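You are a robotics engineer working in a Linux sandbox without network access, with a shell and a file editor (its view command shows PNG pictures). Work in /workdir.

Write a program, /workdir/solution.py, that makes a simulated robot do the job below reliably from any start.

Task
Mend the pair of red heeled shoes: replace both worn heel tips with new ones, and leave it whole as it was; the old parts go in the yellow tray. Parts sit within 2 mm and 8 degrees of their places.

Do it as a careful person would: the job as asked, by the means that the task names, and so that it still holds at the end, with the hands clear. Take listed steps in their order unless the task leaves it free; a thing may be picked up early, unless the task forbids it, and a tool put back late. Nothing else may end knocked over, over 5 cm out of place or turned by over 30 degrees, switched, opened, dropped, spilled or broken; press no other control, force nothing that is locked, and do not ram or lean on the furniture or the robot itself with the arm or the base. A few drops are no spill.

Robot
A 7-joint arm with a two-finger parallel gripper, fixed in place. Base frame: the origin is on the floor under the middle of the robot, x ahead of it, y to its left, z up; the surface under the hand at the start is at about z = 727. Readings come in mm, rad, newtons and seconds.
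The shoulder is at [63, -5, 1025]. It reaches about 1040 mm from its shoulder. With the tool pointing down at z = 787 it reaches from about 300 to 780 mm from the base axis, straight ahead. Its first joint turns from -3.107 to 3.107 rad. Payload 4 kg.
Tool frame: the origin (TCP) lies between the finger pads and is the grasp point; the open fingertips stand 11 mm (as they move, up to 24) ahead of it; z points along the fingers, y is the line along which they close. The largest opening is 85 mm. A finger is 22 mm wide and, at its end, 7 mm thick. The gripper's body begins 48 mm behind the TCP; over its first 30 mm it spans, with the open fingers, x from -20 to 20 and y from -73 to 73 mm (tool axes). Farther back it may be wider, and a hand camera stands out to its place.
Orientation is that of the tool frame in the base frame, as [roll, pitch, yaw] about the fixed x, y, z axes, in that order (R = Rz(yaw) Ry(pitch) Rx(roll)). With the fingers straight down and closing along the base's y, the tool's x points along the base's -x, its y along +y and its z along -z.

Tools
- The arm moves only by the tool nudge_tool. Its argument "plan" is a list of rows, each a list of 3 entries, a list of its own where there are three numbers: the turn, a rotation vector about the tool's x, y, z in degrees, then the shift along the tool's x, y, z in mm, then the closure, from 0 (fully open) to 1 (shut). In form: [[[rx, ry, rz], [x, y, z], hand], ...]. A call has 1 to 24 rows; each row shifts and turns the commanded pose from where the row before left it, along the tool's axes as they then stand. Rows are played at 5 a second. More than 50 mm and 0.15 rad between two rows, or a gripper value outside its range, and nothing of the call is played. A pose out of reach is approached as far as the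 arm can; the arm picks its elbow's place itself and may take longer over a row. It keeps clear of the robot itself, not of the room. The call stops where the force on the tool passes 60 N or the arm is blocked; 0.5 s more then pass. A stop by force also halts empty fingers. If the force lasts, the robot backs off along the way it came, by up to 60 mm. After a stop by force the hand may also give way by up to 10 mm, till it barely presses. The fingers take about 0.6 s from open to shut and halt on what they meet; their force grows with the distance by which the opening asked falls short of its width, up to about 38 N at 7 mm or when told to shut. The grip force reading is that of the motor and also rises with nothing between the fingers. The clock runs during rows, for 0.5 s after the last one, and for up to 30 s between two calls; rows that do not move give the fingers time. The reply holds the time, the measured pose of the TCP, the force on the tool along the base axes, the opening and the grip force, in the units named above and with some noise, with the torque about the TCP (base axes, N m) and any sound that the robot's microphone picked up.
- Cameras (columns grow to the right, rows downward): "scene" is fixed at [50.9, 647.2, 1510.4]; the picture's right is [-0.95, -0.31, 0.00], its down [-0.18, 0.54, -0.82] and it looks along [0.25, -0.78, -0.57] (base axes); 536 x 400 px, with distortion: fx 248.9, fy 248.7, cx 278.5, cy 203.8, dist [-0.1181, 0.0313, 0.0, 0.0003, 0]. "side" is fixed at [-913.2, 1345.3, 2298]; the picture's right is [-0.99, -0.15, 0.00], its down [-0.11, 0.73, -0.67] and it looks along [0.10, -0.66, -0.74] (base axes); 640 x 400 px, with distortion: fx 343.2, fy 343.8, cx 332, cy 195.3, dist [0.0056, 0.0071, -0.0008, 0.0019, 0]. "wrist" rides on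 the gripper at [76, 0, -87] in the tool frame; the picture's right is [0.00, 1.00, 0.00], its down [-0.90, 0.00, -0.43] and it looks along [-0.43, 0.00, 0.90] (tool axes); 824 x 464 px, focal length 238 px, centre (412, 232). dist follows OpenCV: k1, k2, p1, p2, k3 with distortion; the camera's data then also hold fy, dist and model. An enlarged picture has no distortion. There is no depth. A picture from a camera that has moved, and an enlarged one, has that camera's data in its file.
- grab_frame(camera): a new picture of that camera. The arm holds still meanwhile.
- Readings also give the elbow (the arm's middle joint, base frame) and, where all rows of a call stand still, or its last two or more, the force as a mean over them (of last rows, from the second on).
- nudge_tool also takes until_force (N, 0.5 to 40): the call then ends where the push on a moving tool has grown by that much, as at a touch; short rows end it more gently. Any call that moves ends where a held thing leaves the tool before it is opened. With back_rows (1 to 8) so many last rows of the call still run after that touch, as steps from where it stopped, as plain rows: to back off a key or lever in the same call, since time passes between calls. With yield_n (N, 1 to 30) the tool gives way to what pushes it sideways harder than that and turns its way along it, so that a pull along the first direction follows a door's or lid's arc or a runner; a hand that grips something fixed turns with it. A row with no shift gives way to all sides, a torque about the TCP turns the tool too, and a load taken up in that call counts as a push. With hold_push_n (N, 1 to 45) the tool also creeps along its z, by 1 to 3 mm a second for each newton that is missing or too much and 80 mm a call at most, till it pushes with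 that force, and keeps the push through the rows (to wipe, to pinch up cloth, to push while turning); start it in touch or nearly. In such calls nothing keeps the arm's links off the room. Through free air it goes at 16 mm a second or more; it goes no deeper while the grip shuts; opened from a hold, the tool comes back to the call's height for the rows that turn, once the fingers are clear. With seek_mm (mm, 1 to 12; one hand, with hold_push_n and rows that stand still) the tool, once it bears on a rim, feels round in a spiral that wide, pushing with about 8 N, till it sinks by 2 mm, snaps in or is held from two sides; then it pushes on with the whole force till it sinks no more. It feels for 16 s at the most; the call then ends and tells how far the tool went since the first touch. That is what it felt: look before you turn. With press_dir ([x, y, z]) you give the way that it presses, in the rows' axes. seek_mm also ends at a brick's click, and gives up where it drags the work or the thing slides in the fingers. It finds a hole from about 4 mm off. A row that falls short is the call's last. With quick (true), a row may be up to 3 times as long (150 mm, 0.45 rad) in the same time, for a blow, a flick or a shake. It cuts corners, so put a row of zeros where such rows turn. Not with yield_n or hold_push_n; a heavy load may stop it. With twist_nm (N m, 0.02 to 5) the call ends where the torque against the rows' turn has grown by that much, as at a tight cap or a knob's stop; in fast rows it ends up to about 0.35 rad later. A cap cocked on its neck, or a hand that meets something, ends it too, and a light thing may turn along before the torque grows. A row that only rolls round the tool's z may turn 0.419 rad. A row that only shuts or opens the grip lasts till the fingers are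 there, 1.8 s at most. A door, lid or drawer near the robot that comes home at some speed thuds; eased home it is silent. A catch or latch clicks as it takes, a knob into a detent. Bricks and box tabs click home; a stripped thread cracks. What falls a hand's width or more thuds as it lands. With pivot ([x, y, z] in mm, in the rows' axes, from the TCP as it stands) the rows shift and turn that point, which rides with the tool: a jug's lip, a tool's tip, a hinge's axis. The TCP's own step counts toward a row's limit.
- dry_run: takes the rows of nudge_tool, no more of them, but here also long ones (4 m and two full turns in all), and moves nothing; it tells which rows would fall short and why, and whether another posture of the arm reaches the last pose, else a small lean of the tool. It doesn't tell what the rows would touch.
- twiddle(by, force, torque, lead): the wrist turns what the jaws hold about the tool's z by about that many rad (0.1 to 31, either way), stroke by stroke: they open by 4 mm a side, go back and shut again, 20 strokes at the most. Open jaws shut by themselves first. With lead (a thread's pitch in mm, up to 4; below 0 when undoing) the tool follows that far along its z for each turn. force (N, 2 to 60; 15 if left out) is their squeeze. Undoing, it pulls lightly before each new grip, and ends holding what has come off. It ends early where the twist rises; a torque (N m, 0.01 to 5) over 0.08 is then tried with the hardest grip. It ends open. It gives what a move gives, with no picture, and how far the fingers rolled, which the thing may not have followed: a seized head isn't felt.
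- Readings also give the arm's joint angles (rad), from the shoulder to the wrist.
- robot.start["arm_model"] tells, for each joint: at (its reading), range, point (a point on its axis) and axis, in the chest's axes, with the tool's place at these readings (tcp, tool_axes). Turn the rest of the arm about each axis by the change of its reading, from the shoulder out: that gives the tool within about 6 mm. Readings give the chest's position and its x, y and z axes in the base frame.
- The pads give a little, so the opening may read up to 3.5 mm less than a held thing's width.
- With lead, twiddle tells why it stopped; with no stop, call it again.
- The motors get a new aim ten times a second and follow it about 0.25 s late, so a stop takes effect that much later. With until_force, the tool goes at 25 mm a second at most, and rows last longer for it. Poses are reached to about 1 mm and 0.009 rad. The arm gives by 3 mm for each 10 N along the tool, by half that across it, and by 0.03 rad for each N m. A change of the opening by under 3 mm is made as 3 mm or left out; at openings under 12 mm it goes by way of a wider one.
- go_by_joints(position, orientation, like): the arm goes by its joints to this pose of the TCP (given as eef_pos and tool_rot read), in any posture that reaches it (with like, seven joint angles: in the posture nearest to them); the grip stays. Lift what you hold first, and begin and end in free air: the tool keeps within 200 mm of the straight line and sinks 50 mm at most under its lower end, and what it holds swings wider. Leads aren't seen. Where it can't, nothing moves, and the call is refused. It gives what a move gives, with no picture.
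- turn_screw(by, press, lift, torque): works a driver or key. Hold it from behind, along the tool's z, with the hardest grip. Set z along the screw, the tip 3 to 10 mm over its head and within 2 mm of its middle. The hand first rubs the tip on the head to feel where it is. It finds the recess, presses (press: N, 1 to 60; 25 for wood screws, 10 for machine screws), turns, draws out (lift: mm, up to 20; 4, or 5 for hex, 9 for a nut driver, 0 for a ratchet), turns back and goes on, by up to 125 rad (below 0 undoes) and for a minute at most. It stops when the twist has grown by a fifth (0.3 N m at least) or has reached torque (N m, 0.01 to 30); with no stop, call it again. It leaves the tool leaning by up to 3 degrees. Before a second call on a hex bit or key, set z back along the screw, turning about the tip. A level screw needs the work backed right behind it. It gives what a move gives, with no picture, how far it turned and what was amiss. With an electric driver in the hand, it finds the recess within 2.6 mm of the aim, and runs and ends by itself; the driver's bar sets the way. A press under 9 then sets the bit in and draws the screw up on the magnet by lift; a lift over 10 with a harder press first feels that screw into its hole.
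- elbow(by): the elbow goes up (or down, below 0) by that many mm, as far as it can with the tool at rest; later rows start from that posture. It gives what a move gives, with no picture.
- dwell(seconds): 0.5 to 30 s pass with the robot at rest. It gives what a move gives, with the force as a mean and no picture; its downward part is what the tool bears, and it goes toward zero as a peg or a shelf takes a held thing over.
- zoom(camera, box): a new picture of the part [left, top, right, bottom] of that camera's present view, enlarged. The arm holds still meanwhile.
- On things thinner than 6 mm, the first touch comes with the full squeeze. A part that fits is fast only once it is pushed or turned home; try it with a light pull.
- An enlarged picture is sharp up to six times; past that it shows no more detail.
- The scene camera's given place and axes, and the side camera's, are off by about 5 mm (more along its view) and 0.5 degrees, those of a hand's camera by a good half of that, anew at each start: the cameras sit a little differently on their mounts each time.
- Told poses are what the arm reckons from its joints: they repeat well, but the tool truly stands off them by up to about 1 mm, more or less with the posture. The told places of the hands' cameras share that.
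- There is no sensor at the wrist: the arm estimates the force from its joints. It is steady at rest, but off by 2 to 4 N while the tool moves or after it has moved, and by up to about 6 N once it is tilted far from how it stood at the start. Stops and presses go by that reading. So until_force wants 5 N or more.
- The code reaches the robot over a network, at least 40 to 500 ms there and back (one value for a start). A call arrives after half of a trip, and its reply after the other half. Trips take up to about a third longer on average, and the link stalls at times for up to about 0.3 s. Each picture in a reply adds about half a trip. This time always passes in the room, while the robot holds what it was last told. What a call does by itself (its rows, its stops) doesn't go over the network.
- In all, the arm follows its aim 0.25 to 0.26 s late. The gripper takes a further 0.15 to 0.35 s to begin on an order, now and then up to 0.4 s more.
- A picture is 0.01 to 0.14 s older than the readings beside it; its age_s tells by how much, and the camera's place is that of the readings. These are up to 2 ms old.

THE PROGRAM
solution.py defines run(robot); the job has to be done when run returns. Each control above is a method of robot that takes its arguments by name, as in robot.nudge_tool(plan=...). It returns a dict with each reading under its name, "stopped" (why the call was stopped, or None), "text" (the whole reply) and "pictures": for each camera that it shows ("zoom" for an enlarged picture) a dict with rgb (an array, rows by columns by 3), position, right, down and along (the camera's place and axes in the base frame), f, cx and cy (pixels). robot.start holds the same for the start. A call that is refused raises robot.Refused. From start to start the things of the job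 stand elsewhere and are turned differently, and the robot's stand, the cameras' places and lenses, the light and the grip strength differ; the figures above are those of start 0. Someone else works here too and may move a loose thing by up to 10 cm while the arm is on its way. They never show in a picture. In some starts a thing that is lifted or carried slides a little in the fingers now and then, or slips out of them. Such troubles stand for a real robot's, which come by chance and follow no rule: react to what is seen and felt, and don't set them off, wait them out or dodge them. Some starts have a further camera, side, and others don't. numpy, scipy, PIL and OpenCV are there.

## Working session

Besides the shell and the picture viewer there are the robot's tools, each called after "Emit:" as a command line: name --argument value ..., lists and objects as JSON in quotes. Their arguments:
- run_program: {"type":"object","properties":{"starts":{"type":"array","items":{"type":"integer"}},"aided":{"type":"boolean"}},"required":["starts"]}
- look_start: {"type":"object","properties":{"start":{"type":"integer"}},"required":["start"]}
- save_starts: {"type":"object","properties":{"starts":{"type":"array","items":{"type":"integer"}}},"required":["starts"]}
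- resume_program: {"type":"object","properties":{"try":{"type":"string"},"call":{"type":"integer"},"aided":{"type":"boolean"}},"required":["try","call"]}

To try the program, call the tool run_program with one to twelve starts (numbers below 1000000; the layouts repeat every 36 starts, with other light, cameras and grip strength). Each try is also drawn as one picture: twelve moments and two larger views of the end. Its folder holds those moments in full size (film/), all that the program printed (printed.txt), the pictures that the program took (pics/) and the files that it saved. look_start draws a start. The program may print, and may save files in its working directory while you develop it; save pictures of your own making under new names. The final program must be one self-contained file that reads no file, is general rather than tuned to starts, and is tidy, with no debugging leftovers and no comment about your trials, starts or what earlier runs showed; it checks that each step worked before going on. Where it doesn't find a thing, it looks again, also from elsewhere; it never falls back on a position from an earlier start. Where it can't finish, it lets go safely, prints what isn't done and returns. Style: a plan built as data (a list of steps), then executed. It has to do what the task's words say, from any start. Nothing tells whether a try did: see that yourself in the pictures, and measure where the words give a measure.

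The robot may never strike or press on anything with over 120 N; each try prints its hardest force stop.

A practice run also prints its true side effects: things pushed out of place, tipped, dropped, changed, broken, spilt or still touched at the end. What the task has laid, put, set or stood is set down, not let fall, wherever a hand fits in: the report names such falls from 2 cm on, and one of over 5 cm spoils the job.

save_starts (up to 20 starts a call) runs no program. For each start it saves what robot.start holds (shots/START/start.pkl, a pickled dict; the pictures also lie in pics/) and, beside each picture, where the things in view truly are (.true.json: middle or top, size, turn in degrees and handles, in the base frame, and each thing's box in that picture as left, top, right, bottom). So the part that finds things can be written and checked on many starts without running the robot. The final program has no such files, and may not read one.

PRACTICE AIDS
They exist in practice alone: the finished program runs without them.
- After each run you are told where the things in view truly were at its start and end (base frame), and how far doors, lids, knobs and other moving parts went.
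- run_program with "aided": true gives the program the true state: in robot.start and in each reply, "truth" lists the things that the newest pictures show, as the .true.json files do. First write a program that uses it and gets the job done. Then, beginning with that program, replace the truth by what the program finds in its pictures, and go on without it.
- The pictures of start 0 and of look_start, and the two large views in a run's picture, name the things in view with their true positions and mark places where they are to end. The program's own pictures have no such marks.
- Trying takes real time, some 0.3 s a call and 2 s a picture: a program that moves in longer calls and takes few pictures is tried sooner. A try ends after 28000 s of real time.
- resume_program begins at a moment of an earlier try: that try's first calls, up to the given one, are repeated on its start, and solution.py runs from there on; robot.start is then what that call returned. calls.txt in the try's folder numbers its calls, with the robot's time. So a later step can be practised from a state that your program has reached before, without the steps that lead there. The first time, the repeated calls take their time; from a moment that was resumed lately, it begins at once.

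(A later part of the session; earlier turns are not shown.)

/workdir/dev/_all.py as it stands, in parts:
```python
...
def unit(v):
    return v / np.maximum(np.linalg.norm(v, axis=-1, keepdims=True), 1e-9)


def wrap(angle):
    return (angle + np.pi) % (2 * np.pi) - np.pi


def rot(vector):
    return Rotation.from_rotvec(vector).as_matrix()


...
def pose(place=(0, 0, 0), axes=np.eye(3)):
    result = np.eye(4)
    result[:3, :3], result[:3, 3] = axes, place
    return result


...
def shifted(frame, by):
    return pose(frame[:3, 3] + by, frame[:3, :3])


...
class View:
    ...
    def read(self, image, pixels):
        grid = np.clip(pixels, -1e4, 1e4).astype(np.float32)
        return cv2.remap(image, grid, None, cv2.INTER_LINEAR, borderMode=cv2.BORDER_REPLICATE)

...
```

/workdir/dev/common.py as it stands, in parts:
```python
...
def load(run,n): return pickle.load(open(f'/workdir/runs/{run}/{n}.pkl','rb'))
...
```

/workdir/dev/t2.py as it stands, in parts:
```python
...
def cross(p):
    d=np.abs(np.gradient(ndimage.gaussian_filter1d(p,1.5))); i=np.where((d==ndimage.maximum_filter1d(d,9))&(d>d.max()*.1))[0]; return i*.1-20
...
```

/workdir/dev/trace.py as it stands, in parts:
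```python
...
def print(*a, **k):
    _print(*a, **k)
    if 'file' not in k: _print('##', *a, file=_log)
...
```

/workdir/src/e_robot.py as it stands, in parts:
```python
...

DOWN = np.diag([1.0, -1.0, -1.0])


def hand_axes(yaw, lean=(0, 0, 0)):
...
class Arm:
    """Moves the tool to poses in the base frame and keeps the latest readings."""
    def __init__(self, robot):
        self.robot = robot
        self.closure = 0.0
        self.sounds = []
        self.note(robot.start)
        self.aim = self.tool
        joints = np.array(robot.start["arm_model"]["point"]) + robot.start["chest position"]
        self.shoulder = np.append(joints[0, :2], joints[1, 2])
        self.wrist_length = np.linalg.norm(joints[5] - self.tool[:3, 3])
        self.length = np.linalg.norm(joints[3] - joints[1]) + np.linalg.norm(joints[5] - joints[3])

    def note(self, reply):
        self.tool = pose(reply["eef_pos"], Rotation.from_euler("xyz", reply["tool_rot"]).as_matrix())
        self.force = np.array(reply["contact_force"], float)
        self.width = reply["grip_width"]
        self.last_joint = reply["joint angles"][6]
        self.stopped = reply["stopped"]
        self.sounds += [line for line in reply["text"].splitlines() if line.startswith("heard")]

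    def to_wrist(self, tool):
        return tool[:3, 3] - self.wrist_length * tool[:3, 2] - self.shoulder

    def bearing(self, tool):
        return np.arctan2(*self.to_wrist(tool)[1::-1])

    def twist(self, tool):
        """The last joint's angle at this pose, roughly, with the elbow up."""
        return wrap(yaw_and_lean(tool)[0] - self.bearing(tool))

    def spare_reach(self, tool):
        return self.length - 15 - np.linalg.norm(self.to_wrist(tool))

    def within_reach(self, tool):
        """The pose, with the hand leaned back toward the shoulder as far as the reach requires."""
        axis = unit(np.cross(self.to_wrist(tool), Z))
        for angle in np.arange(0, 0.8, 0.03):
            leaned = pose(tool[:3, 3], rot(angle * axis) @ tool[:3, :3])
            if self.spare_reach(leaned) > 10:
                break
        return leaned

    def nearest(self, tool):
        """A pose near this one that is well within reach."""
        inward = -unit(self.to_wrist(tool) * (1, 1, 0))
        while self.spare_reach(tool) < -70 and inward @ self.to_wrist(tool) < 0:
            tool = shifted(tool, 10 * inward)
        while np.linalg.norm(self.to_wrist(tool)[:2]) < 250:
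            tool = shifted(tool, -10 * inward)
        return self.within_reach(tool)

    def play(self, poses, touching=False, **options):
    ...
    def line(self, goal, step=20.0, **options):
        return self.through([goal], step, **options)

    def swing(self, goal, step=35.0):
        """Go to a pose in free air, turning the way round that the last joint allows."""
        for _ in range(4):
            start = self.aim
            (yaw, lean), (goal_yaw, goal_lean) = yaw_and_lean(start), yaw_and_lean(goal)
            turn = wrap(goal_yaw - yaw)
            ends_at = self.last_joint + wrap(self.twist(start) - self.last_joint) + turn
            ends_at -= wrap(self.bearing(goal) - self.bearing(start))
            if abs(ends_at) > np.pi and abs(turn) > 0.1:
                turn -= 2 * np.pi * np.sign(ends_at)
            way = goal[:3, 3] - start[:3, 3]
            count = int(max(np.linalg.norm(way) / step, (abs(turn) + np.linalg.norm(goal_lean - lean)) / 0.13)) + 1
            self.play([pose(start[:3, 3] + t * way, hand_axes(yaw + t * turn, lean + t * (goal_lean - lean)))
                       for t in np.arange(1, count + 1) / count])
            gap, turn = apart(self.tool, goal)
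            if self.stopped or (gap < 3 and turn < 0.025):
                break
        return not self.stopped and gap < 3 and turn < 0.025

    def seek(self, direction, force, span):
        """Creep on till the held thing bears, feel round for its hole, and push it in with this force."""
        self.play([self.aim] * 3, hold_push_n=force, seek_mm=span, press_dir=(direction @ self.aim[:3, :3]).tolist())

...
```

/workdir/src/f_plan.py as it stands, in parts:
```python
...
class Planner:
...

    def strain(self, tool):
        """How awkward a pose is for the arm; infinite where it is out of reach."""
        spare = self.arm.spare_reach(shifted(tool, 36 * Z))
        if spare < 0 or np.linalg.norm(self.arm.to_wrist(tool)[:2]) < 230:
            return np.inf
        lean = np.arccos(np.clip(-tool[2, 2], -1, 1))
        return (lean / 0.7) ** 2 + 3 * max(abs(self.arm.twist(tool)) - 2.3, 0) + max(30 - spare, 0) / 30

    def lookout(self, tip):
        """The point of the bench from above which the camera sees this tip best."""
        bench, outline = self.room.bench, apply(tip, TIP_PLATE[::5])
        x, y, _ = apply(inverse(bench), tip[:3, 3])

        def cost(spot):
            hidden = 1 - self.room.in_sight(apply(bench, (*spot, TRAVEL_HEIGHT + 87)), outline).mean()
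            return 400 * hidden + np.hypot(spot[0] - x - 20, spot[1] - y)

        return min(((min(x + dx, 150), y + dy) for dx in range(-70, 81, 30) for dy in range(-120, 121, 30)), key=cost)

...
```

```bash
cd /workdir && cat runs/011_start7/log.txt | cut -c1-200; tail -30 solution.py
```

```text
  0    0.0 find_shoes
 15   20.0     read_heel 1 view -> (worn, <[  0.   52.  149.8] [0. 0. 0.]>)
 15   20.0     read_heel -1 view -> (worn, <[  0.  -52.  149.8] [0. 0. 0.]>)
 15   20.0   measure_shoes <[ 0.5  0.6 -0.2] [ 0.  0. -0.]> -> True
 15   20.0 bench [567.6  82.3 739.5] 5.0 (<[  0.   52.  149.8] [0. 0. 0.]>, <[  0.  -52.  149.8] [0. 0. 0.]>) {1: 'worn', -1: 'worn'} pale 4.922177314758301 mount [-1.5  0.5  3. ]
 15   20.0 remove_worn_tip 1
 15   20.0   pull_off 1
 15   20.0     grasp_to_seat 0.00 46.00 [ 3.   0.  15.9] lean 0 yaw 0 w 34 0.0s
 17   24.8     close_on worn <[  0.   52.  149.8] [0. 0. 0.]> <[-569.6  -33.2 -723.6] [180.   0.  -5.]> 34.00
 20   29.9       held [-3.3 -0.8 16.2] [ 0.1 -0.1  0. ] w 33.9
 21   34.0       ! None ['heard: pop'] F [ 1.3 -1.5 -0.4] w 33.9 <[  3.7  52.4 211. ] [180.   0.   0.]> aim z -0.40
 21   34.0   put_in_tray
 23   36.5     locate_tray -> view
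 23   36.5       tray <[  24. -200.    0.] [0. 0. 0.]>
 24   36.5         find_held moved (1.61, 0.12) agree 0.84
 24   36.5     measure_held -> True
 24   36.5       held [-2.3 -0.3 15.1] [-0.  -7.   0.1] w 33.9
 24   36.5     place_in_tray 0.00 45.90 <[  -5.  -201.    41.1] [180.   0.   0.]> 0.0s
 27   42.0     set_down <[  -5.  -201.    41.1] [180.   0.   0.]> 45.90
 33   52.3     locate_tray -> view
 33   52.3       tray <[  22. -200.    0.] [0. 0. 0.]>
 34   52.3         find_tip <[  -7.5 -197.9   20.2] [-22.   2.   0.]> agree 0.91 tone 4.90
 34   52.3     examine worn [  -4. -196.   14.] -> Tip(worn,<[  -7.5 -197.9   20.2] [-22.   2.   0.]>)
 34   52.3   count_in_tray -> 1
 34   52.3 remove_worn_tip -1
 34   52.3   pull_off -1
 34   52.3     grasp_to_seat 0.00 46.00 [ 3.   0.  15.9] lean 0 yaw 0 w 34 0.1s
 36   59.5     close_on worn <[  0.  -52.  149.8] [0. 0. 0.]> <[-569.6  -33.2 -723.6] [180.   0.  -5.]> 34.00
 39   64.5       held [-3.  -0.1 16.2] [-0.1  0.2 -0. ] w 33.9
 40   68.5       ! None ['heard: pop'] F [ 0.3  0.2 -0.8] w 33.9 <[  3.  -51.7 211. ] [-180.   -0.    0.]> aim z -0.52
 40   68.5   put_in_tray
 42   70.4     locate_tray -> view
 42   70.4       tray <[  22. -200.    0.] [0. 0. 0.]>
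 43   70.4         find_held moved (2.27, 0.08) agree 0.82
 43   70.4     measure_held -> True
 43   70.4       held [-1.7 -0.3 14.3] [-0.4 -4.4  0.1] w 33.9
 43   70.4     place_in_tray 0.00 45.90 <[  52.6 -201.    40. ] [180.   0.   0.]> 0.0s
 46   76.4     set_down <[  52.6 -201.    40. ] [180.   0.   0.]> 45.90
 52   87.1     locate_tray -> view
 52   87.1       tray <[  24. -200.    0.] [0. 0. 0.]>
 53   87.1         find_tip <[  49.7 -200.4   21.6] [-3.  2. -1.]> agree 0.95 tone 4.91
 53   87.1     examine worn [  50. -200.   14.] -> Tip(worn,<[  49.7 -200.4   21.6] [-3.  2. -1.]>)
 54   87.1         find_tip <[  -7.2 -200.2   21. ] [5. 5. 0.]> agree 0.96 tone 4.97
 54   87.1     examine worn [  -4. -198.   14.] -> Tip(worn,<[  -7.2 -200.2   21. ] [5. 5. 0.]>)
 54   87.1   count_in_tray -> 2
 54   87.1 fit_new_tip 1
 54   87.1   search new
 57   93.2         find_tip <[  8.9 230.3  18.8] [  5.   1. -29.]> agree 0.96 tone 4.28
 57   93.2     examine new [ 14. 228.  14.] -> Tip(new,<[  8.9 230.3  18.8] [  5.   1. -29.]>)
 57   93.2     look_closely Tip(new,<[  8.9 230.3  18.8] [  5.   1. -29.]>)
 60   96.0           find_tip <[ 92.  286.3  18.8] [  0.   1. 179.]> agree 0.94 tone 4.31
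 60   96.0       examine new [ 92. 284.  14.] -> Tip(new,<[ 92.  286.3  18.8] [  0.   1. 179.]>)
 61   96.0           find_tip <[  9.3 230.2  20.4] [ -2.   6. -28.]> agree 0.96 tone 4.29
 61   96.0       examine new [  8.9 230.3  18.8] -> Tip(new,<[  9.3 230.2  20.4] [ -2.   6. -28.]>)
 61   96.0     look_closely -> Tip(new,<[  9.3 230.2  20.4] [ -2.   6. -28.]>)
 61   96.0   search -> Tip(new,<[  9.3 230.2  20.4] [ -2.   6. -28.]>)
 61   96.0   pick_up Tip(new,<[  9.3 230.2  20.4] [ -2.   6. -28.]>) fn
 61   96.0     grasp_to_seat 0.13 46.00 [-0.  -2.  15.8] lean 5 yaw 90 w 34 0.1s
 64  103.8         find_tip <[  8.9 229.3  20. ] [  1.   0. -28.]> agree 0.94 tone 4.04
 64  103.8     examine new [  8.8 230.3  15.9] -> Tip(new,<[  8.9 229.3  20. ] [  1.   0. -28.]>)
 64  103.8     close_on new <[  8.9 229.3  20. ] [  1.   0. -28.]> <[-572.8  -35.  -723.7] [180.  -5.  85.]> 34.00
 67  110.5       held [ 0.6  0.  16.3] [ -3.9   4.  -89.7] w 32.5
 69  112.8         find_held moved (0.88, 0.02) agree 0.86
 69  112.8     measure_held -> True
 69  112.8       held [ 0.3  0.1 17.2] [ -4.6   4.9 -89.8] w 32.5
 69  112.8   insert 1
 72  119.7     read_heel 1 -> (bare, <[ -0.5  51.7 149.1] [0. 0. 0.]>)
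 73  119.7         find_held moved (0.82, 0.01) agree 0.86
 73  119.7     measure_held -> True
 73  119.7       held [ 0.7  0.1 16.4] [ -4.3   5.1 -89.8] w 32.5
 75  127.6       ! stopped in row 3: it sank and bears again, or is held from two sides; the commanded pose i ['heard: snap'] F [ 0.4 -2.1  2.3] w 33.9 <[ -0.3  48.7 165.5] [180.  -6.  90.]> aim z 14.
 75  127.6     SEEK ['mean force: [-0.63, -1.81, 11.47]', 'the tool went since the first touch: [0.4, 0.1, -7.4]', 'heard: snap', 'stopped in row 3: it sank and bears again, or is held from two sides;
 79  135.2   read_heel 1 -> (new, <[  0.1  51.9 149.5] [-0. -0.  0.]>)
 79  135.2 fit_new_tip -1
 79  135.2   search new
 82  138.0         find_tip <[ 91.4 286.2  19.7] [ -4.   1. 179.]> agree 0.94 tone 4.21
 82  138.0     examine new [ 94. 288.  14.] -> Tip(new,<[ 91.4 286.2  19.7] [ -4.   1. 179.]>)
 82  138.0     look_closely Tip(new,<[ 91.4 286.2  19.7] [ -4.   1. 179.]>)
 85  140.6           find_tip <[ 91.8 286.2  20.4] [  1.   1. 179.]> agree 0.95 tone 4.23
 85  140.6       examine new [ 91.4 286.2  19.7] -> Tip(new,<[ 91.8 286.2  20.4] [  1.   1. 179.]>)
 85  140.6     look_closely -> Tip(new,<[ 91.8 286.2  20.4] [  1.   1. 179.]>)
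 85  140.6   search -> Tip(new,<[ 91.8 286.2  20.4] [  1.   1. 179.]>)
 85  140.6   pick_up Tip(new,<[ 91.8 286.2  20.4] [  1.   1. 179.]>) fn
 85  140.6     grasp_to_seat 2.18 46.00 [ 0.   8.  15.2] lean 20 yaw 90 w 34 0.1s
 89  150.5         find_tip <[ 91.9 286.2  20. ] [ -1.   1. 179.]> agree 0.89 tone 4.00
 89  150.5     examine new [ 91.9 286.1  15.9] -> Tip(new,<[ 91.9 286.2  20. ] [ -1.   1. 179.]>)
 89  150.5     close_on new <[ 91.9 286.2  20. ] [ -1.   1. 179.]> <[-571.9  -25.  -724.3] [180.  20.  85.]> 34.00
 92  156.9       held [-1.9 -0.5 17.5] [ 15.6 -15.5 -89.2] w 32.5
 94  159.1         find_held moved (1.12, 0.02) agree 0.81
 94  159.1     measure_held -> True
 94  159.1       held [-1.3  0.1 16.7] [ 15.6 -16.5 -89.2] w 32.5
 94  159.1   insert -1
 99  173.4     read_heel -1 -> (bare, <[ -0.1 -52.3 149.4] [ 0. -0.  0.]>)
100  173.4         find_held moved (0.56, 0.01) agree 0.84
100  173.4     measure_held -> True
100  173.4       held [-1.6  0.1 17.1] [ 15.8 -16.8 -89. ] w 32.5
102  181.7       ! stopped in row 3: it sank and bears again, or is held from two sides; the commanded pose i ['heard: snap'] F [-2.1  0.7  0.9] w 33.9 <[  0.6 -44.6 164.9] [-179.   23.   90.]> aim z 
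102  181.7     SEEK ['mean force: [-1.5, 0.22, 11.81]', 'the tool went since the first touch: [0.8, 0.8, -8.3]', 'heard: snap', 'stopped in row 3: it sank and bears again, or is held from two sides; t
106  190.2   read_heel -1 -> (new, <[  0.5 -51.7 149.9] [-0. -0. -0.]>)
106  190.2 clear_hands
## Both heels have new tips, and the worn ones are in the yellow tray.
import numpy as np
def run(robot):
    def go(rows, **k):
        r = robot.nudge_tool(plan=rows, **k); show(r); return r
    def show(r):
        print(r['time'], r['eef_pos'], r['tool_rot'], r['contact_force'], r['grip_width'], (r['stopped'] or '')[:40], [l for l in r['text'].splitlines() if 'heard' in l], r['joint angles'])
    go([[[0,0,0],[0,0,0],.45]]*3)
    go([[[0,0,0],[0,0,5],.45]]*3)
    go([[[0,0,0],[0,0,0],1]]*3)
    for k in range(9):
        go([[[0,0,0],[0,0,-2.5],1]]*2)
    print('hold')
    go([[[0,0,0],[0,0,0],1]]*15, hold_push_n=35, press_dir=[0,0,-1])
    go([[[0,0,0],[0,0,0],1]]*15, hold_push_n=35, press_dir=[0,0,-1])
```

```bash
cd /workdir && for r in 012_start11 013_start11 014_start5 015_start11; do echo == $r; ls runs/$r; cut -c1-260 runs/$r/printed.txt | head -40; done
```

```text
== 012_start11
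calls.txt
film.png
printed.txt
solution.py
02, 0.098]
contact_force: [1.1, -3.0, 1.0]
mean force: [0.93, -1.56, 1.26]
torque: [0.18, -0.05, -0.07]
grip_width: 34.0
gripper_force: 48.4
joint angles: [0.504, 0.899, 0.461, 0.97, -0.363, 1.34, -0.023]
elbow: [353.0, 155.2, 1284.0]
joints allow a turn about the tool's z of: [3.316, -3.491]
chest position: [0.2, -0.1, 1024.6]
chest axes: [[1.0, 0.0, -0.0001], [0.0, 1.0, 0.0], [0.0001, 0.0, 1.0]]
0 [656.1, 196.7, 901.3] [3.14, -0.002, 0.098] [2.5, -1.2, -7.6] None []
1 [656.1, 196.7, 902.1] [3.14, 0.0, 0.098] [3.0, -0.6, -14.3] None []
2 [657.5, 197.9, 920.0] [-3.14, -0.007, 0.099] [-1.4, -0.9, -0.6] None ['heard: pop']
3 [655.5, 197.2, 922.0] [3.141, -0.002, 0.098] [0.4, -0.8, -0.5] None []
4 [656.8, 197.1, 926.8] [3.141, -0.002, 0.098] [0.2, -0.3, -0.5] None []
5 [656.1, 197.5, 932.0] [3.141, -0.002, 0.098] [0.5, -0.4, -0.6] None []
6 [655.7, 197.4, 937.5] [3.141, -0.002, 0.098] [-0.1, -0.6, -0.7] None []
7 [655.9, 197.6, 942.6] [3.141, -0.004, 0.098] [-0.8, -0.4, -0.7] None []
8 [655.9, 196.5, 947.0] [3.141, -0.002, 0.098] [0.5, 0.3, 0.3] None []
9 [655.7, 196.8, 951.5] [3.141, -0.002, 0.098] [1.4, -0.4, -1.5] None []
10 [656.2, 197.1, 956.5] [3.141, -0.002, 0.098] [0.5, -1.9, -1.0] None []
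11 [655.9, 197.1, 962.2] [3.141, -0.002, 0.098] [0.5, -0.7, -0.2] None []
12 [656.2, 197.4, 967.0] [3.141, -0.002, 0.098] [0.3, -0.3, 0.4] None []
13 [655.8, 197.4, 972.1] [3.141, -0.002, 0.098] [0.1, -0.8, -0.4] None []
== 013_start11
calls.txt
film.png
printed.txt
solution.py
0 29.9 [655.8, 197.0, 903.3] [3.135, 0.011, 0.097] [9.7, 1.3, -19.7] None []
1 32.9 [655.9, 197.4, 904.7] [3.124, 0.031, 0.097] [2.5, -2.0, -2.9] stopped in row 9: the arm was blocked; the commanded pose is now the measured one []
2 35.5 [656.3, 197.6, 905.6] [3.117, 0.051, 0.099] [10.7, 1.3, -19.5] None []
3 38.1 [656.8, 197.5, 955.7] [3.124, 0.037, 0.098] [0.3, 0.2, 0.3] None ['heard: pop']
== 014_start5
calls.txt
film.png
printed.txt
solution.py
['eef_pos: [424.1, -297.2, 935.6]', 'tool_rot: [3.121, 0.051, 0.302]', 'joint angles: [-1.253, 1.382, -2.0, 1.562, -1.756, -2.046, 3.058]', 'elbow: [175.0, -396.0, 1109.9]', "joints allow a turn about the tool's z of: [6.283, 0.0]"]
['eef_pos: [424.1, -297.2, 935.6]', 'tool_rot: [3.121, 0.051, 0.302]', 'joint angles: [-1.253, 1.381, -2.0, 1.562, -1.756, -2.046, 3.058]', 'elbow: [175.0, -396.0, 1109.9]', "joints allow a turn about the tool's z of: [6.283, 0.0]"]
['eef_pos: [424.1, -297.2, 935.6]', 'tool_rot: [3.121, 0.051, 0.302]', 'joint angles: [-1.253, 1.381, -2.0, 1.562, -1.756, -2.046, 3.058]', 'elbow: [175.0, -396.0, 1109.9]', "joints allow a turn about the tool's z of: [6.283, 0.0]"]
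(np.float64(0.0), np.float64(0.4599352233737861)) 0.9355339738643851 1.443959830205161 123.52813634182701
== 015_start11
calls.txt
film.png
printed.txt
solution.py
29.1 [656.3, 197.2, 901.8] [-3.134, -0.002, 0.098] [0.5, -0.9, 1.6] 46.8  [] [0.499, 0.897, 0.456, 0.97, -0.368, 1.34, -0.019]
30.4 [656.4, 197.1, 886.5] [-3.134, 0.0, 0.098] [0.6, -1.3, 0.7] 46.8  [] [0.501, 0.911, 0.45, 0.993, -0.37, 1.306, -0.014]
32.2 [656.5, 196.6, 886.9] [-3.137, -0.002, 0.098] [0.2, -3.5, 1.2] 34.0  [] [0.501, 0.911, 0.45, 0.993, -0.37, 1.306, -0.014]
33.4 [656.6, 196.6, 886.9] [-3.137, -0.002, 0.098] [1.9, -3.5, -6.3] 34.0  [] [0.501, 0.911, 0.45, 0.993, -0.368, 1.306, -0.014]
34.5 [656.6, 196.6, 886.9] [-3.137, 0.0, 0.098] [4.2, -3.1, -14.4] 34.0  [] [0.499, 0.911, 0.449, 0.991, -0.368, 1.307, -0.014]
35.7 [656.6, 196.6, 887.0] [-3.136, 0.004, 0.097] [6.4, -2.5, -19.5] 34.0  [] [0.497, 0.913, 0.449, 0.988, -0.368, 1.312, -0.016]
36.9 [656.7, 196.6, 887.0] [-3.136, 0.007, 0.097] [8.6, -1.7, -19.9] 34.0  [] [0.496, 0.916, 0.449, 0.981, -0.368, 1.321, -0.016]
38.1 [656.8, 196.6, 887.0] [-3.138, 0.013, 0.098] [10.9, -0.9, -20.6] 34.0  [] [0.494, 0.92, 0.447, 0.972, -0.368, 1.33, -0.017]
39.2 [656.9, 196.7, 887.0] [-3.138, 0.015, 0.098] [12.9, -0.4, -21.2] 34.0  [] [0.492, 0.922, 0.447, 0.965, -0.367, 1.335, -0.019]
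40.9 [656.9, 196.9, 887.1] [-3.138, 0.019, 0.098] [2.9, -1.9, 0.8] 34.0 stopped in row 2: the arm was blocked (h [] [0.487, 0.927, 0.438, 0.956, -0.361, 1.342, -0.023]
42.1 [656.9, 196.9, 887.1] [-3.138, 0.017, 0.098] [4.9, -0.9, -2.8] 34.0  [] [0.489, 0.925, 0.438, 0.958, -0.361, 1.34, -0.023]
43.2 [657.0, 196.9, 887.1] [-3.138, 0.019, 0.098] [4.5, -1.9, -10.3] 34.0  [] [0.487, 0.925, 0.438, 0.956, -0.361, 1.342, -0.023]
hold
47.4 [658.3, 197.4, 887.5] [3.128, 0.092, 0.096] [2.7, -3.3, 0.2] 34.0 stopped in row 15: the arm was blocked ( [] [0.452, 0.997, 0.412, 0.798, -0.339, 1.492, -0.061]
51.6 [660.1, 197.6, 888.0] [3.117, 0.185, 0.092] [1.9, -2.5, 0.3] 34.0 stopped in row 15: the arm was blocked ( [] [0.4, 1.105, 0.38, 0.553, -0.335, 1.703, -0.106]
```

```bash
cd /workdir && sed -n '/fit_new_tip 1/,$p' runs/011_start5/log.txt | cut -c1-190 | head -130
```

```text
 54   88.4 fit_new_tip 1
 54   88.4   search new
 57   94.5         find_tip <[-83.6 126.9  19. ] [-0. -0. 52.]> agree 0.92 tone 4.17
 57   94.5     examine new [-74. 132.  14.] -> Tip(new,<[-83.6 126.9  19. ] [-0. -0. 52.]>)
 57   94.5     look_closely Tip(new,<[-83.6 126.9  19. ] [-0. -0. 52.]>)
 60   97.4           find_tip <[-63.9  62.6  19.4] [ -1.   2. 155.]> agree 0.96 tone 4.22
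 60   97.4       examine new [-70.  62.  14.] -> Tip(new,<[-63.9  62.6  19.4] [ -1.   2. 155.]>)
 61   97.4           find_tip <[-83.6 127.7  19.9] [-2.  3. 52.]> agree 0.96 tone 4.19
 61   97.4       examine new [-83.6 126.9  19. ] -> Tip(new,<[-83.6 127.7  19.9] [-2.  3. 52.]>)
 61   97.4     look_closely -> Tip(new,<[-83.6 127.7  19.9] [-2.  3. 52.]>)
 61   97.4   search -> Tip(new,<[-83.6 127.7  19.9] [-2.  3. 52.]>)
 61   97.4   pick_up Tip(new,<[-83.6 127.7  19.9] [-2.  3. 52.]>) fn
 61   97.4     grasp_to_seat 0.01 46.00 [ 0.   0.  15.9] lean 0 yaw 90 w 34 0.0s
 64  107.3         find_tip <[-84.7 126.9  19.7] [ 1.  0. 52.]> agree 0.95 tone 4.22
 64  107.3     examine new [-83.7 127.4  15.4] -> Tip(new,<[-84.7 126.9  19.7] [ 1.  0. 52.]>)
 64  107.3     close_on new <[-84.7 126.9  19.7] [ 1.  0. 52.]> <[-508.1 -152.9 -705.7] [180.   0. 136.]> 34.00
 67  112.8       held [ 0.1 -0.7 16.2] [ -0.   -0.2 -90.2] w 32.3
 69  114.9         find_held moved (0.86, 0.01) agree 0.85
 69  114.9     measure_held -> True
 69  114.9       held [ 0.   0.  16.6] [ -0.7   0.4 -90.1] w 32.3
 69  114.9   insert 1
 72  120.8     read_heel 1 -> (bare, <[ -1.   51.9 148.9] [0. 0. 0.]>)
 73  120.8         find_held moved (0.27, 0.01) agree 0.85
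 73  120.8     measure_held -> True
 73  120.8       held [ 0.1  0.  16.4] [ -0.4   0.7 -90.1] w 32.3
 75  128.4       ! stopped in row 3: it sank and bears again, or is held from two sides; the commanded pose i ['heard: snap'] F [ 0.8 -1.1 -2.2] w 34.1 <[ -0.3  51.3 164.9] [180.  -1.  90.]>
 75  128.4     SEEK ['mean force: [-1.46, -0.43, 10.77]', 'the tool went since the first touch: [0.4, -0.3, -8.5]', 'heard: snap', 'stopped in row 3: it sank and bears again, or is held from
 79  135.5   read_heel 1 -> (new, <[ -0.1  51.6 148.4] [-0. -0.  0.]>)
 79  135.5 fit_new_tip -1
 79  135.5   search new
 82  137.5         find_tip <[  -6.8 -194.3   17.4] [-166.  -45.  -90.]> agree 0.66 tone 4.93
 82  137.5     examine new [ -12. -182.   14.] -> None
 83  137.5         find_tip <[-64.3  63.   20.2] [  1.   5. 156.]> agree 0.97 tone 4.29
 83  137.5     examine new [-72.  60.  14.] -> Tip(new,<[-64.3  63.   20.2] [  1.   5. 156.]>)
 83  137.5     look_closely Tip(new,<[-64.3  63.   20.2] [  1.   5. 156.]>)
 86  140.3           find_tip <[-64.4  62.9  20. ] [  1.   3. 156.]> agree 0.96 tone 4.28
 86  140.3       examine new [-64.3  63.   20.2] -> Tip(new,<[-64.4  62.9  20. ] [  1.   3. 156.]>)
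 86  140.3     look_closely -> Tip(new,<[-64.4  62.9  20. ] [  1.   3. 156.]>)
 86  140.3   search -> Tip(new,<[-64.4  62.9  20. ] [  1.   3. 156.]>)
 86  140.3   pick_up Tip(new,<[-64.4  62.9  20. ] [  1.   3. 156.]>) fn
 86  140.3     grasp_to_seat 1.09 46.00 [ 9.1  0.  15.1] lean 15 yaw 0 w 34 0.1s
 89  149.6         find_tip <[-60.2  62.3  18.7] [ 138.  -17. -107.]> agree 0.69 tone 4.24
 89  149.6     examine new [-64.3  62.7  15.5] -> Tip(new,<[-60.2  62.3  18.7] [ 138.  -17. -107.]>)
 89  149.6     grasp_to_seat inf None None 0.0s
 89  149.6     grasp_to_move 11.26 45.97 [  0.   22.4 -13.5] lean 90 yaw 90 w 34 0.8s
 94  163.5         find_tip <[-44.1  54.   26.5] [-81.  22. -85.]> agree 0.53 tone 3.71
 94  163.5     examine new [-57.   62.4  21.8] -> None
## Trying again: the tip is no longer where it lay.
 94  163.5 fit_new_tip -1
 94  163.5   search new
 98  169.7         find_tip <[-67.5  32.7  16.8] [ 35.   1. 132.]> agree 0.94 tone 4.09
 98  169.7     examine new [-66.  30.  14.] -> Tip(new,<[-67.5  32.7  16.8] [ 35.   1. 132.]>)
 98  169.7     look_closely Tip(new,<[-67.5  32.7  16.8] [ 35.   1. 132.]>)
101  171.8           find_tip <[-67.8  32.7  17.8] [ 36.   0. 131.]> agree 0.91 tone 4.04
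101  171.8       examine new [-67.5  32.7  16.8] -> Tip(new,<[-67.8  32.7  17.8] [ 36.   0. 131.]>)
101  171.8     look_closely -> Tip(new,<[-67.8  32.7  17.8] [ 36.   0. 131.]>)
101  171.8   search -> Tip(new,<[-67.8  32.7  17.8] [ 36.   0. 131.]>)
101  171.8   pick_up Tip(new,<[-67.8  32.7  17.8] [ 36.   0. 131.]>) fn
101  171.8     grasp_to_seat inf None None 0.0s
101  171.8     grasp_to_move 3.26 45.97 [ 0.  16.4  9.2] lean 75 yaw -90 w 34 0.8s
104  179.9         find_tip <[-67.8  32.9  17. ] [ 35.   0. 131.]> agree 0.92 tone 4.03
104  179.9     examine new [-69.8  31.   14.2] -> Tip(new,<[-67.8  32.9  17. ] [ 35.   0. 131.]>)
104  179.9     close_on new <[-67.8  32.9  17. ] [ 35.   0. 131.]> <[-520.  -141.6 -712.4] [180. -75. -44.]> 33.97
107  186.0       held [-4.9 -0.6 18. ] [57.9 58.2 75.8] w 32.3
109  188.2         find_held moved (0.81, 0.02) agree 0.83
109  188.2     measure_held -> True
109  188.2       held [-5.2 -0.1 18.6] [57.6 57.4 75.9] w 31.9
109  188.2   lay_aside
111  192.0         find_held moved (0.54, 0.02) agree 0.84
111  192.0     measure_held -> True
111  192.0       held [-4.8 -0.1 18.2] [58.5 57.6 75.4] w 32.3
111  192.0     place_on_bench 3.53 44.30 <[-63.8 236.   35.7] [179. -40.  47.]> 0.1s
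113  197.1     set_down <[-63.8 236.   35.7] [179. -40.  47.]> 44.30
117  204.8   search new
120  208.5         find_tip <[-58.1 241.8  17.2] [ 35.   0. 137.]> agree 0.93 tone 4.11
120  208.5     examine new [-64. 240.  14.] -> Tip(new,<[-58.1 241.8  17.2] [ 35.   0. 137.]>)
120  208.5     look_closely Tip(new,<[-58.1 241.8  17.2] [ 35.   0. 137.]>)
123  210.7           find_tip <[-57.9 241.9  17.4] [ 35.   1. 137.]> agree 0.91 tone 4.09
123  210.7       examine new [-58.1 241.8  17.2] -> Tip(new,<[-57.9 241.9  17.4] [ 35.   1. 137.]>)
123  210.7     look_closely -> Tip(new,<[-57.9 241.9  17.4] [ 35.   1. 137.]>)
123  210.7   search -> Tip(new,<[-57.9 241.9  17.4] [ 35.   1. 137.]>)
123  210.7   pick_up Tip(new,<[-57.9 241.9  17.4] [ 35.   1. 137.]>) fn
123  210.7     grasp_to_seat 1.75 46.00 [ 0.   8.  15.2] lean 20 yaw -90 w 34 0.0s
126  216.7         find_tip <[-59.6 240.7  16.3] [ 36.   2. 138.]> agree 0.92 tone 3.85
126  216.7     examine new [-59.6 239.9  13.7] -> Tip(new,<[-59.6 240.7  16.3] [ 36.   2. 138.]>)
126  216.7     close_on new <[-59.6 240.7  16.3] [ 36.   2. 138.]> <[-513.9 -147.4 -706.3] [180. -20. -44.]> 34.00
129  222.3       held [ 2.3 -0.  17.4] [15.9 15.5 89.1] w 32.8
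131  224.3         find_held moved (0.95, 0.03) agree 0.87
131  224.3     measure_held -> True
131  224.3       held [ 1.9  0.1 18.2] [15.9 13.7 89.1] w 32.8
131  224.3   insert -1
134  232.8     read_heel -1 -> (bare, <[ -0.3 -53.2 148.6] [ 0.  0. -0.]>)
135  232.8         find_held moved (0.32, 0.02) agree 0.85
135  232.8     measure_held -> True
135  232.8       held [ 2.1  0.1 17.9] [17.1 13.7 89.1] w 32.8
137  243.0       ! stopped in row 3: it sank and bears again, or is held from two sides; the commanded pose i [] F [ 0.2  0.1 -1.3] w 34.1 <[  0.2 -43.3 165. ] [179. -23. -91.]> aim z 14.50
137  243.0     SEEK ['mean force: [0.0, 0.36, 15.91]', 'the tool went since the first touch: [1.2, 1.1, -7.5]', 'stopped in row 3: it sank and bears again, or is held from two sides; the com
139  246.9   press_home -1
## Trying again: the arm did not get through (out of reach).
145  259.8 fit_new_tip -1
145  259.8   press_home -1
## Trying again: the arm did not get through (out of reach).
149  263.7 fit_new_tip -1
149  263.7   press_home -1
## Trying again: the arm did not get through (out of reach).
153  267.6 fit_new_tip -1
153  267.6   press_home -1
## Trying again: the arm did not get through (out of reach).
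157  271.5 fit_new_tip -1
157  271.5   press_home -1
## Trying again: the arm did not get through (out of reach).
161  275.5 fit_new_tip -1
161  275.5   press_home -1
## Trying again: the arm did not get through (out of reach).
165  279.4 fit_new_tip -1
165  279.4   press_home -1
## Trying again: the arm did not get through (out of reach).
169  283.3 clear_hands
## Not done: fit a new tip on the right heel (the arm did not get through (out of reach)).
```

```bash
cd /workdir && cat > solution.py <<'E'
import numpy as np
def run(robot):
    def show(r):
        print(r['time'], r['eef_pos'], r['tool_rot'], r['contact_force'], r['stopped'], r['joint angles'], r['elbow'])
    r=robot.start; show(r)
    r=robot.elbow(by=300); show(r); print(r['text'])
    p=np.array(r['eef_pos']); b=np.arctan2(p[1],p[0]-60)
    for dz,rad in ((100,400),(200,400)):
        try:
            r=robot.go_by_joints(position=[60+rad*np.cos(b),rad*np.sin(b),p[2]+dz],orientation=[3.1416,0,b],like=[b,0.3,0,1.4,0,1.4,0]); show(r); print(r['text']); break
        except robot.Refused as e: print('refused',e)
E
sed -n 130,142p runs/011_start5/calls.txt
```

```text
130 224.3 s nudge_tool
131 224.5 s zoom
132 227.9 s nudge_tool
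133 232.8 s nudge_tool
134 233.0 s zoom
135 233.5 s zoom
136 235.9 s nudge_tool
137 243.0 s nudge_tool
138 244.7 s nudge_tool
139 246.9 s nudge_tool
140 248.7 s nudge_tool
141 255.1 s nudge_tool
142 256.8 s nudge_tool
```

Emit:
resume_program --try "011_start5" --call 139

```text
start 5: the program ran to its end; ended at 259 s after 2 calls; force stops 0; side effects: none; picture: runs/016_start5/film.png
truly, at the start (base frame, mm): black heel tip middle [495.0, -114.0, 733.0], turned 5.0 degrees; black heel tip middle [462.0, -173.0, 733.0], turned 109.0 degrees; worn heel tip middle [422.0, -299.0, 862.0], turned -47.0 degrees; worn heel tip middle [498.0, -227.0, 862.0], turned -47.0 degrees; scrap top [330.0, -416.0, 726.0], turned -137.0 degrees; yellow tray middle [330.0, -416.0, 736.0], turned -137.0 degrees
truly, at the end (base frame, mm): black heel tip middle [498.0, -227.0, 862.0], turned -47.0 degrees; black heel tip middle [423.0, -299.0, 864.0], turned -47.0 degrees; worn heel tip middle [355.0, -434.0, 737.0], turned -136.0 degrees; worn heel tip middle [313.0, -391.0, 737.0], turned -137.0 degrees; scrap top [330.0, -416.0, 726.0], turned -137.0 degrees; yellow tray middle [330.0, -416.0, 736.0], turned -137.0 degrees
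246.9 [430.7, -293.7, 936.6] [3.123, -0.393, -2.398] [0.7, 0.2, -3.2] None [-0.618, 0.616, -0.291, 1.473, -2.616, -1.321, 0.904] [254.0, -145.0, 1368.9]
248.0 [430.8, -293.7, 936.3] [3.123, -0.393, -2.398] [0.7, 0.1, -3.1] None [-0.618, 0.616, -0.291, 1.473, -2.616, -1.321, 0.904] [254.0, -145.0, 1368.9]
time: 248.0
eef_pos: [430.8, -293.7, 936.3]
tool_rot: [3.123, -0.393, -2.398]
contact_force: [0.7, 0.1, -3.1]
torque: [-0.15, 0.29, 0.07]
grip_width: 45.5
gripper_force: 0.1
joint angles: [-0.618, 0.616, -0.291, 1.473, -2.616, -1.321, 0.904]
elbow: [254.0, -145.0, 1368.9]
out of reach, approached as far as the arm can: row 1
chest position: [-0.0, 0.1, 1024.8]
chest axes: [[1.0, 0.0, 0.0], [0.0, 1.0, 0.0], [0.0, 0.0, 1.0]]
259.0 [373.5, -249.1, 1036.5] [-3.14, -0.006, -0.674] [2.0, -0.8, -3.2] None [-0.826, 0.243, -0.19, 1.616, 0.045, 1.283, -0.047] [124.0, -76.9, 1433.9]
time: 259.0
eef_pos: [373.5, -249.1, 1036.5]
tool_rot: [-3.14, -0.006, -0.674]
contact_force: [2.0, -0.8, -3.2]
torque: [0.18, 0.15, -0.15]
grip_width: 45.5
gripper_force: 0.0
joint angles: [-0.826, 0.243, -0.19, 1.616, 0.045, 1.283, -0.047]
elbow: [124.0, -76.9, 1433.9]
chest position: [-0.0, 0.1, 1024.8]
chest axes: [[1.0, 0.0, 0.0], [0.0, 1.0, 0.0], [0.0, 0.0, 1.0]]
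```

```bash
cd /workdir && python - <<'E'
import re
p='src/e_robot.py'; s=open(p).read()
s=s.replace('''        joints = np.array(robot.start["arm_model"]["point"]) + robot.start["chest position"]
        self.shoulder = np.append(joints[0, :2], joints[1, 2])
        self.wrist_length = np.linalg.norm(joints[5] - self.tool[:3, 3])
        self.length = np.linalg.norm(joints[3] - joints[1]) + np.linalg.norm(joints[5] - joints[3])
''','''        points = np.array(robot.start["arm_model"]["point"]) + robot.start["chest position"]
        self.shoulder = np.append(points[0, :2], points[1, 2])
        self.upper, self.fore, self.hand = np.linalg.norm(np.diff([*points[1::2], self.tool[:3, 3]], axis=0), axis=1)
''')
s=s.replace('''        self.last_joint = reply["joint angles"][6]
''','''        self.joints = reply["joint angles"]
        self.elbow_height = reply["elbow"][2]
''')
a=s.index('    def to_wrist('); b=s.index('    def nearest(')
s=s[:a]+'''    def to_wrist(self, tool):
        return tool[:3, 3] - self.hand * tool[:3, 2] - self.shoulder

    def spare_reach(self, tool):
        return self.upper + self.fore - 15 - np.linalg.norm(self.to_wrist(tool))

    def posture(self, tool):
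        """The joint angles at this pose with the elbow up and the wrist bent down."""
        wrist = self.to_wrist(tool)
        bearing = np.arctan2(wrist[1], wrist[0])
        elbow = np.arccos(np.clip((wrist @ wrist - self.upper ** 2 - self.fore ** 2) / (2 * self.upper * self.fore), -1, 1))
        shoulder = np.arccos(unit(wrist)[2]) - np.arctan2(np.sin(elbow), self.upper / self.fore + np.cos(elbow))
        hand = rot(-(shoulder + elbow) * Y) @ rot(-bearing * Z) @ tool[:3, :3]
        return np.array([bearing, shoulder, 0, elbow, -np.arctan2(hand[1, 2], hand[0, 2]),
                         np.arccos(np.clip(hand[2, 2], -1, 1)), np.arctan2(hand[2, 1], hand[2, 0])])

    def is_cramped(self):
        """Whether the wrist has flipped over or the elbow has sunk."""
        sunk = self.shoulder[2] + self.upper * np.cos(self.posture(self.tool)[1]) - self.elbow_height
        return sunk > 90 or abs(self.joints[4]) > 2.0

    def within_reach(self, tool):
        """The pose, with the hand leaned back toward the shoulder as far as reach and wrist require."""
        axis = unit(np.cross(self.to_wrist(tool), Z))
        for angle in np.arange(0, 0.8, 0.03):
            leaned = pose(tool[:3, 3], rot(angle * axis) @ tool[:3, :3])
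            if self.spare_reach(leaned) > 10 and self.posture(leaned)[5] < MOST_BEND:
                break
        return leaned

'''+s[b:]
s=s.replace('''DOWN = np.diag([1.0, -1.0, -1.0])
''','''DOWN = np.diag([1.0, -1.0, -1.0])
MOST_BEND = 1.92  # of the wrist
''')
s=s.replace('''            ends_at = self.last_joint + wrap(self.twist(start) - self.last_joint) + turn
            ends_at -= wrap(self.bearing(goal) - self.bearing(start))
            if abs(ends_at) > np.pi and abs(turn) > 0.1:
                turn -= 2 * np.pi * np.sign(ends_at)
''','''            change = self.posture(goal) - self.posture(start)
            roll = self.posture(goal)[6] - self.joints[6] + wrap(change[0])
            if abs(turn) > 0.1:
                turn = roll + wrap(turn - roll)
''')
s=s.replace('''    def seek(self, direction, force, span):''','''    def regain_posture(self, tool):
        """Go by the joints to this pose in free air, with the elbow up."""
        self.note(self.robot.go_by_joints(position=tool[:3, 3].tolist(), like=self.posture(tool).tolist(),
                                          orientation=Rotation.from_matrix(tool[:3, :3]).as_euler("xyz").tolist()))
        self.aim = self.tool

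    def lead(self):
        """How far the commanded pose stands above the tool."""
        return self.aim[2, 3] - self.tool[2, 3]

    def ease_off(self):
        self.line(shifted(self.aim, -self.lead() * Z), 4, touching=True)

    def tug(self):
        """Pull up in small steps, for as long as the pull grows; returns whether the tool came away."""
        start, pulls = self.tool[2, 3], [0, 0, -self.force[2]]
        while self.lead() < 14 or pulls[-3] + 2 < pulls[-1] < 50:
            if not self.line(shifted(self.aim, PULL_STEP * Z), 2.5, touching=True):
                break
            if self.tool[2, 3] > start + 6:
                return True
            pulls.append(-self.force[2])
        self.ease_off()
        return False

    def press(self, most):
        """Push down in small steps till something is heard or the force has reached most."""
        self.sounds.clear()
        while not self.sounds and self.force[2] < most and self.lead() > -36:
            if not self.line(shifted(self.aim, -np.clip(0.3 * (most - self.force[2]), 1.5, 4) * Z), 1.5, touching=True):
                break
        self.ease_off()

    def seek(self, direction, force, span):''')
s=s.replace('MOST_BEND = 1.92  # of the wrist\n','MOST_BEND = 1.92  # of the wrist\nPULL_STEP = 1.5\n')
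open(p,'w').write(s)

p='src/f_plan.py'; s=open(p).read()
a=s.index('    def strain('); b=s.index('    def lookout(')
s=s[:a]+'''    def strain(self, tool):
        """How awkward a pose is for the arm; infinite where it is out of reach."""
        tool = shifted(tool, 30 * Z)
        spare = self.arm.spare_reach(tool)
        elbow, roll, bend, twist = self.arm.posture(tool)[3:]
        if spare < 0 or elbow > 2.4 or bend > MOST_BEND or np.linalg.norm(self.arm.to_wrist(tool)[:2]) < 230:
            return np.inf
        lean = np.arccos(np.clip(-tool[2, 2], -1, 1))
        straightness = np.clip(1 - np.sin(bend) * np.cos(roll) / 0.3, 0, 1)
        return (lean / 0.7) ** 2 + 3 * max(abs(twist) - 2.3, 0) + max(30 - spare, 0) / 30 + 4 * straightness

'''+s[b:]
open(p,'w').write(s)
E
cd dev && python - <<'E'
from common import *
class Fake: pass
for s in (0,4,11,20,23,26,28):
    r=Fake(); r.start=pickle.load(open(f'../shots/{s}/start.pkl','rb')); arm=Arm(r)
    print(arm.posture(arm.tool), np.array(arm.joints), arm.upper, arm.fore, arm.hand, arm.is_cramped())
T=pose([430.7, -293.7, 936.6],Rotation.from_euler('xyz',[3.123, -0.393, -2.398]).as_matrix()); print(arm.posture(T), '[-0.618, 0.616, -0.291, 1.473, -2.616, -1.321, 0.904]')
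T=pose([373.5, -249.1, 1036.5],Rotation.from_euler('xyz',[-3.14, -0.006, -0.674]).as_matrix()); print(arm.posture(T), '[-0.826, 0.243, -0.19, 1.616, 0.045, 1.283, -0.047]')
E
```

```text
[ 0.61  0.44  0.    1.2  -0.    1.5   2.53] [ 0.5   0.45 -0.2   1.19  0.09  1.51  2.46] 420.7240544585014 314.41001892433394 309.50006462034867 False
[0.93 0.06 0.   1.42 0.   1.66 2.21] [ 0.92  0.06 -0.01  1.42  0.    1.66  2.21] 420.808044124634 314.41124343763533 309.7002906036738 False
[ 0.95  0.35  0.    1.36 -0.    1.43  2.19] [ 1.01  0.35  0.08  1.36 -0.03  1.43  2.21] 420.7806554488929 314.4444466038476 309.302101512421 False
[ 0.83  0.23  0.    1.53 -0.    1.38  2.31] [ 0.82  0.23 -0.01  1.53  0.    1.38  2.32] 420.7982652055495 314.44854905055615 309.7000322893106 False
[1.47 0.13 0.   1.6  0.   1.42 1.68] [ 1.46  0.13 -0.01  1.6   0.    1.42  1.68] 420.7645065829579 314.4159824181971 309.50109854409266 False
[1.08 0.28 0.   1.38 0.   1.49 2.06] [ 1.09  0.28  0.01  1.38 -0.    1.49  2.06] 420.7257895589478 314.33813004470204 309.9004678925155 False
[ 0.91  0.26  0.    1.37 -0.    1.52  2.23] [ 0.93  0.26  0.03  1.37 -0.01  1.52  2.24] 420.79498571156944 314.43360189394514 309.6004683458991 False
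[-0.44  0.59  0.    1.48  0.37  1.26 -2.11] [-0.618, 0.616, -0.291, 1.473, -2.616, -1.321, 0.904]
[-0.67  0.23  0.    1.62 -0.    1.28 -0.  ] [-0.826, 0.243, -0.19, 1.616, 0.045, 1.283, -0.047]
```

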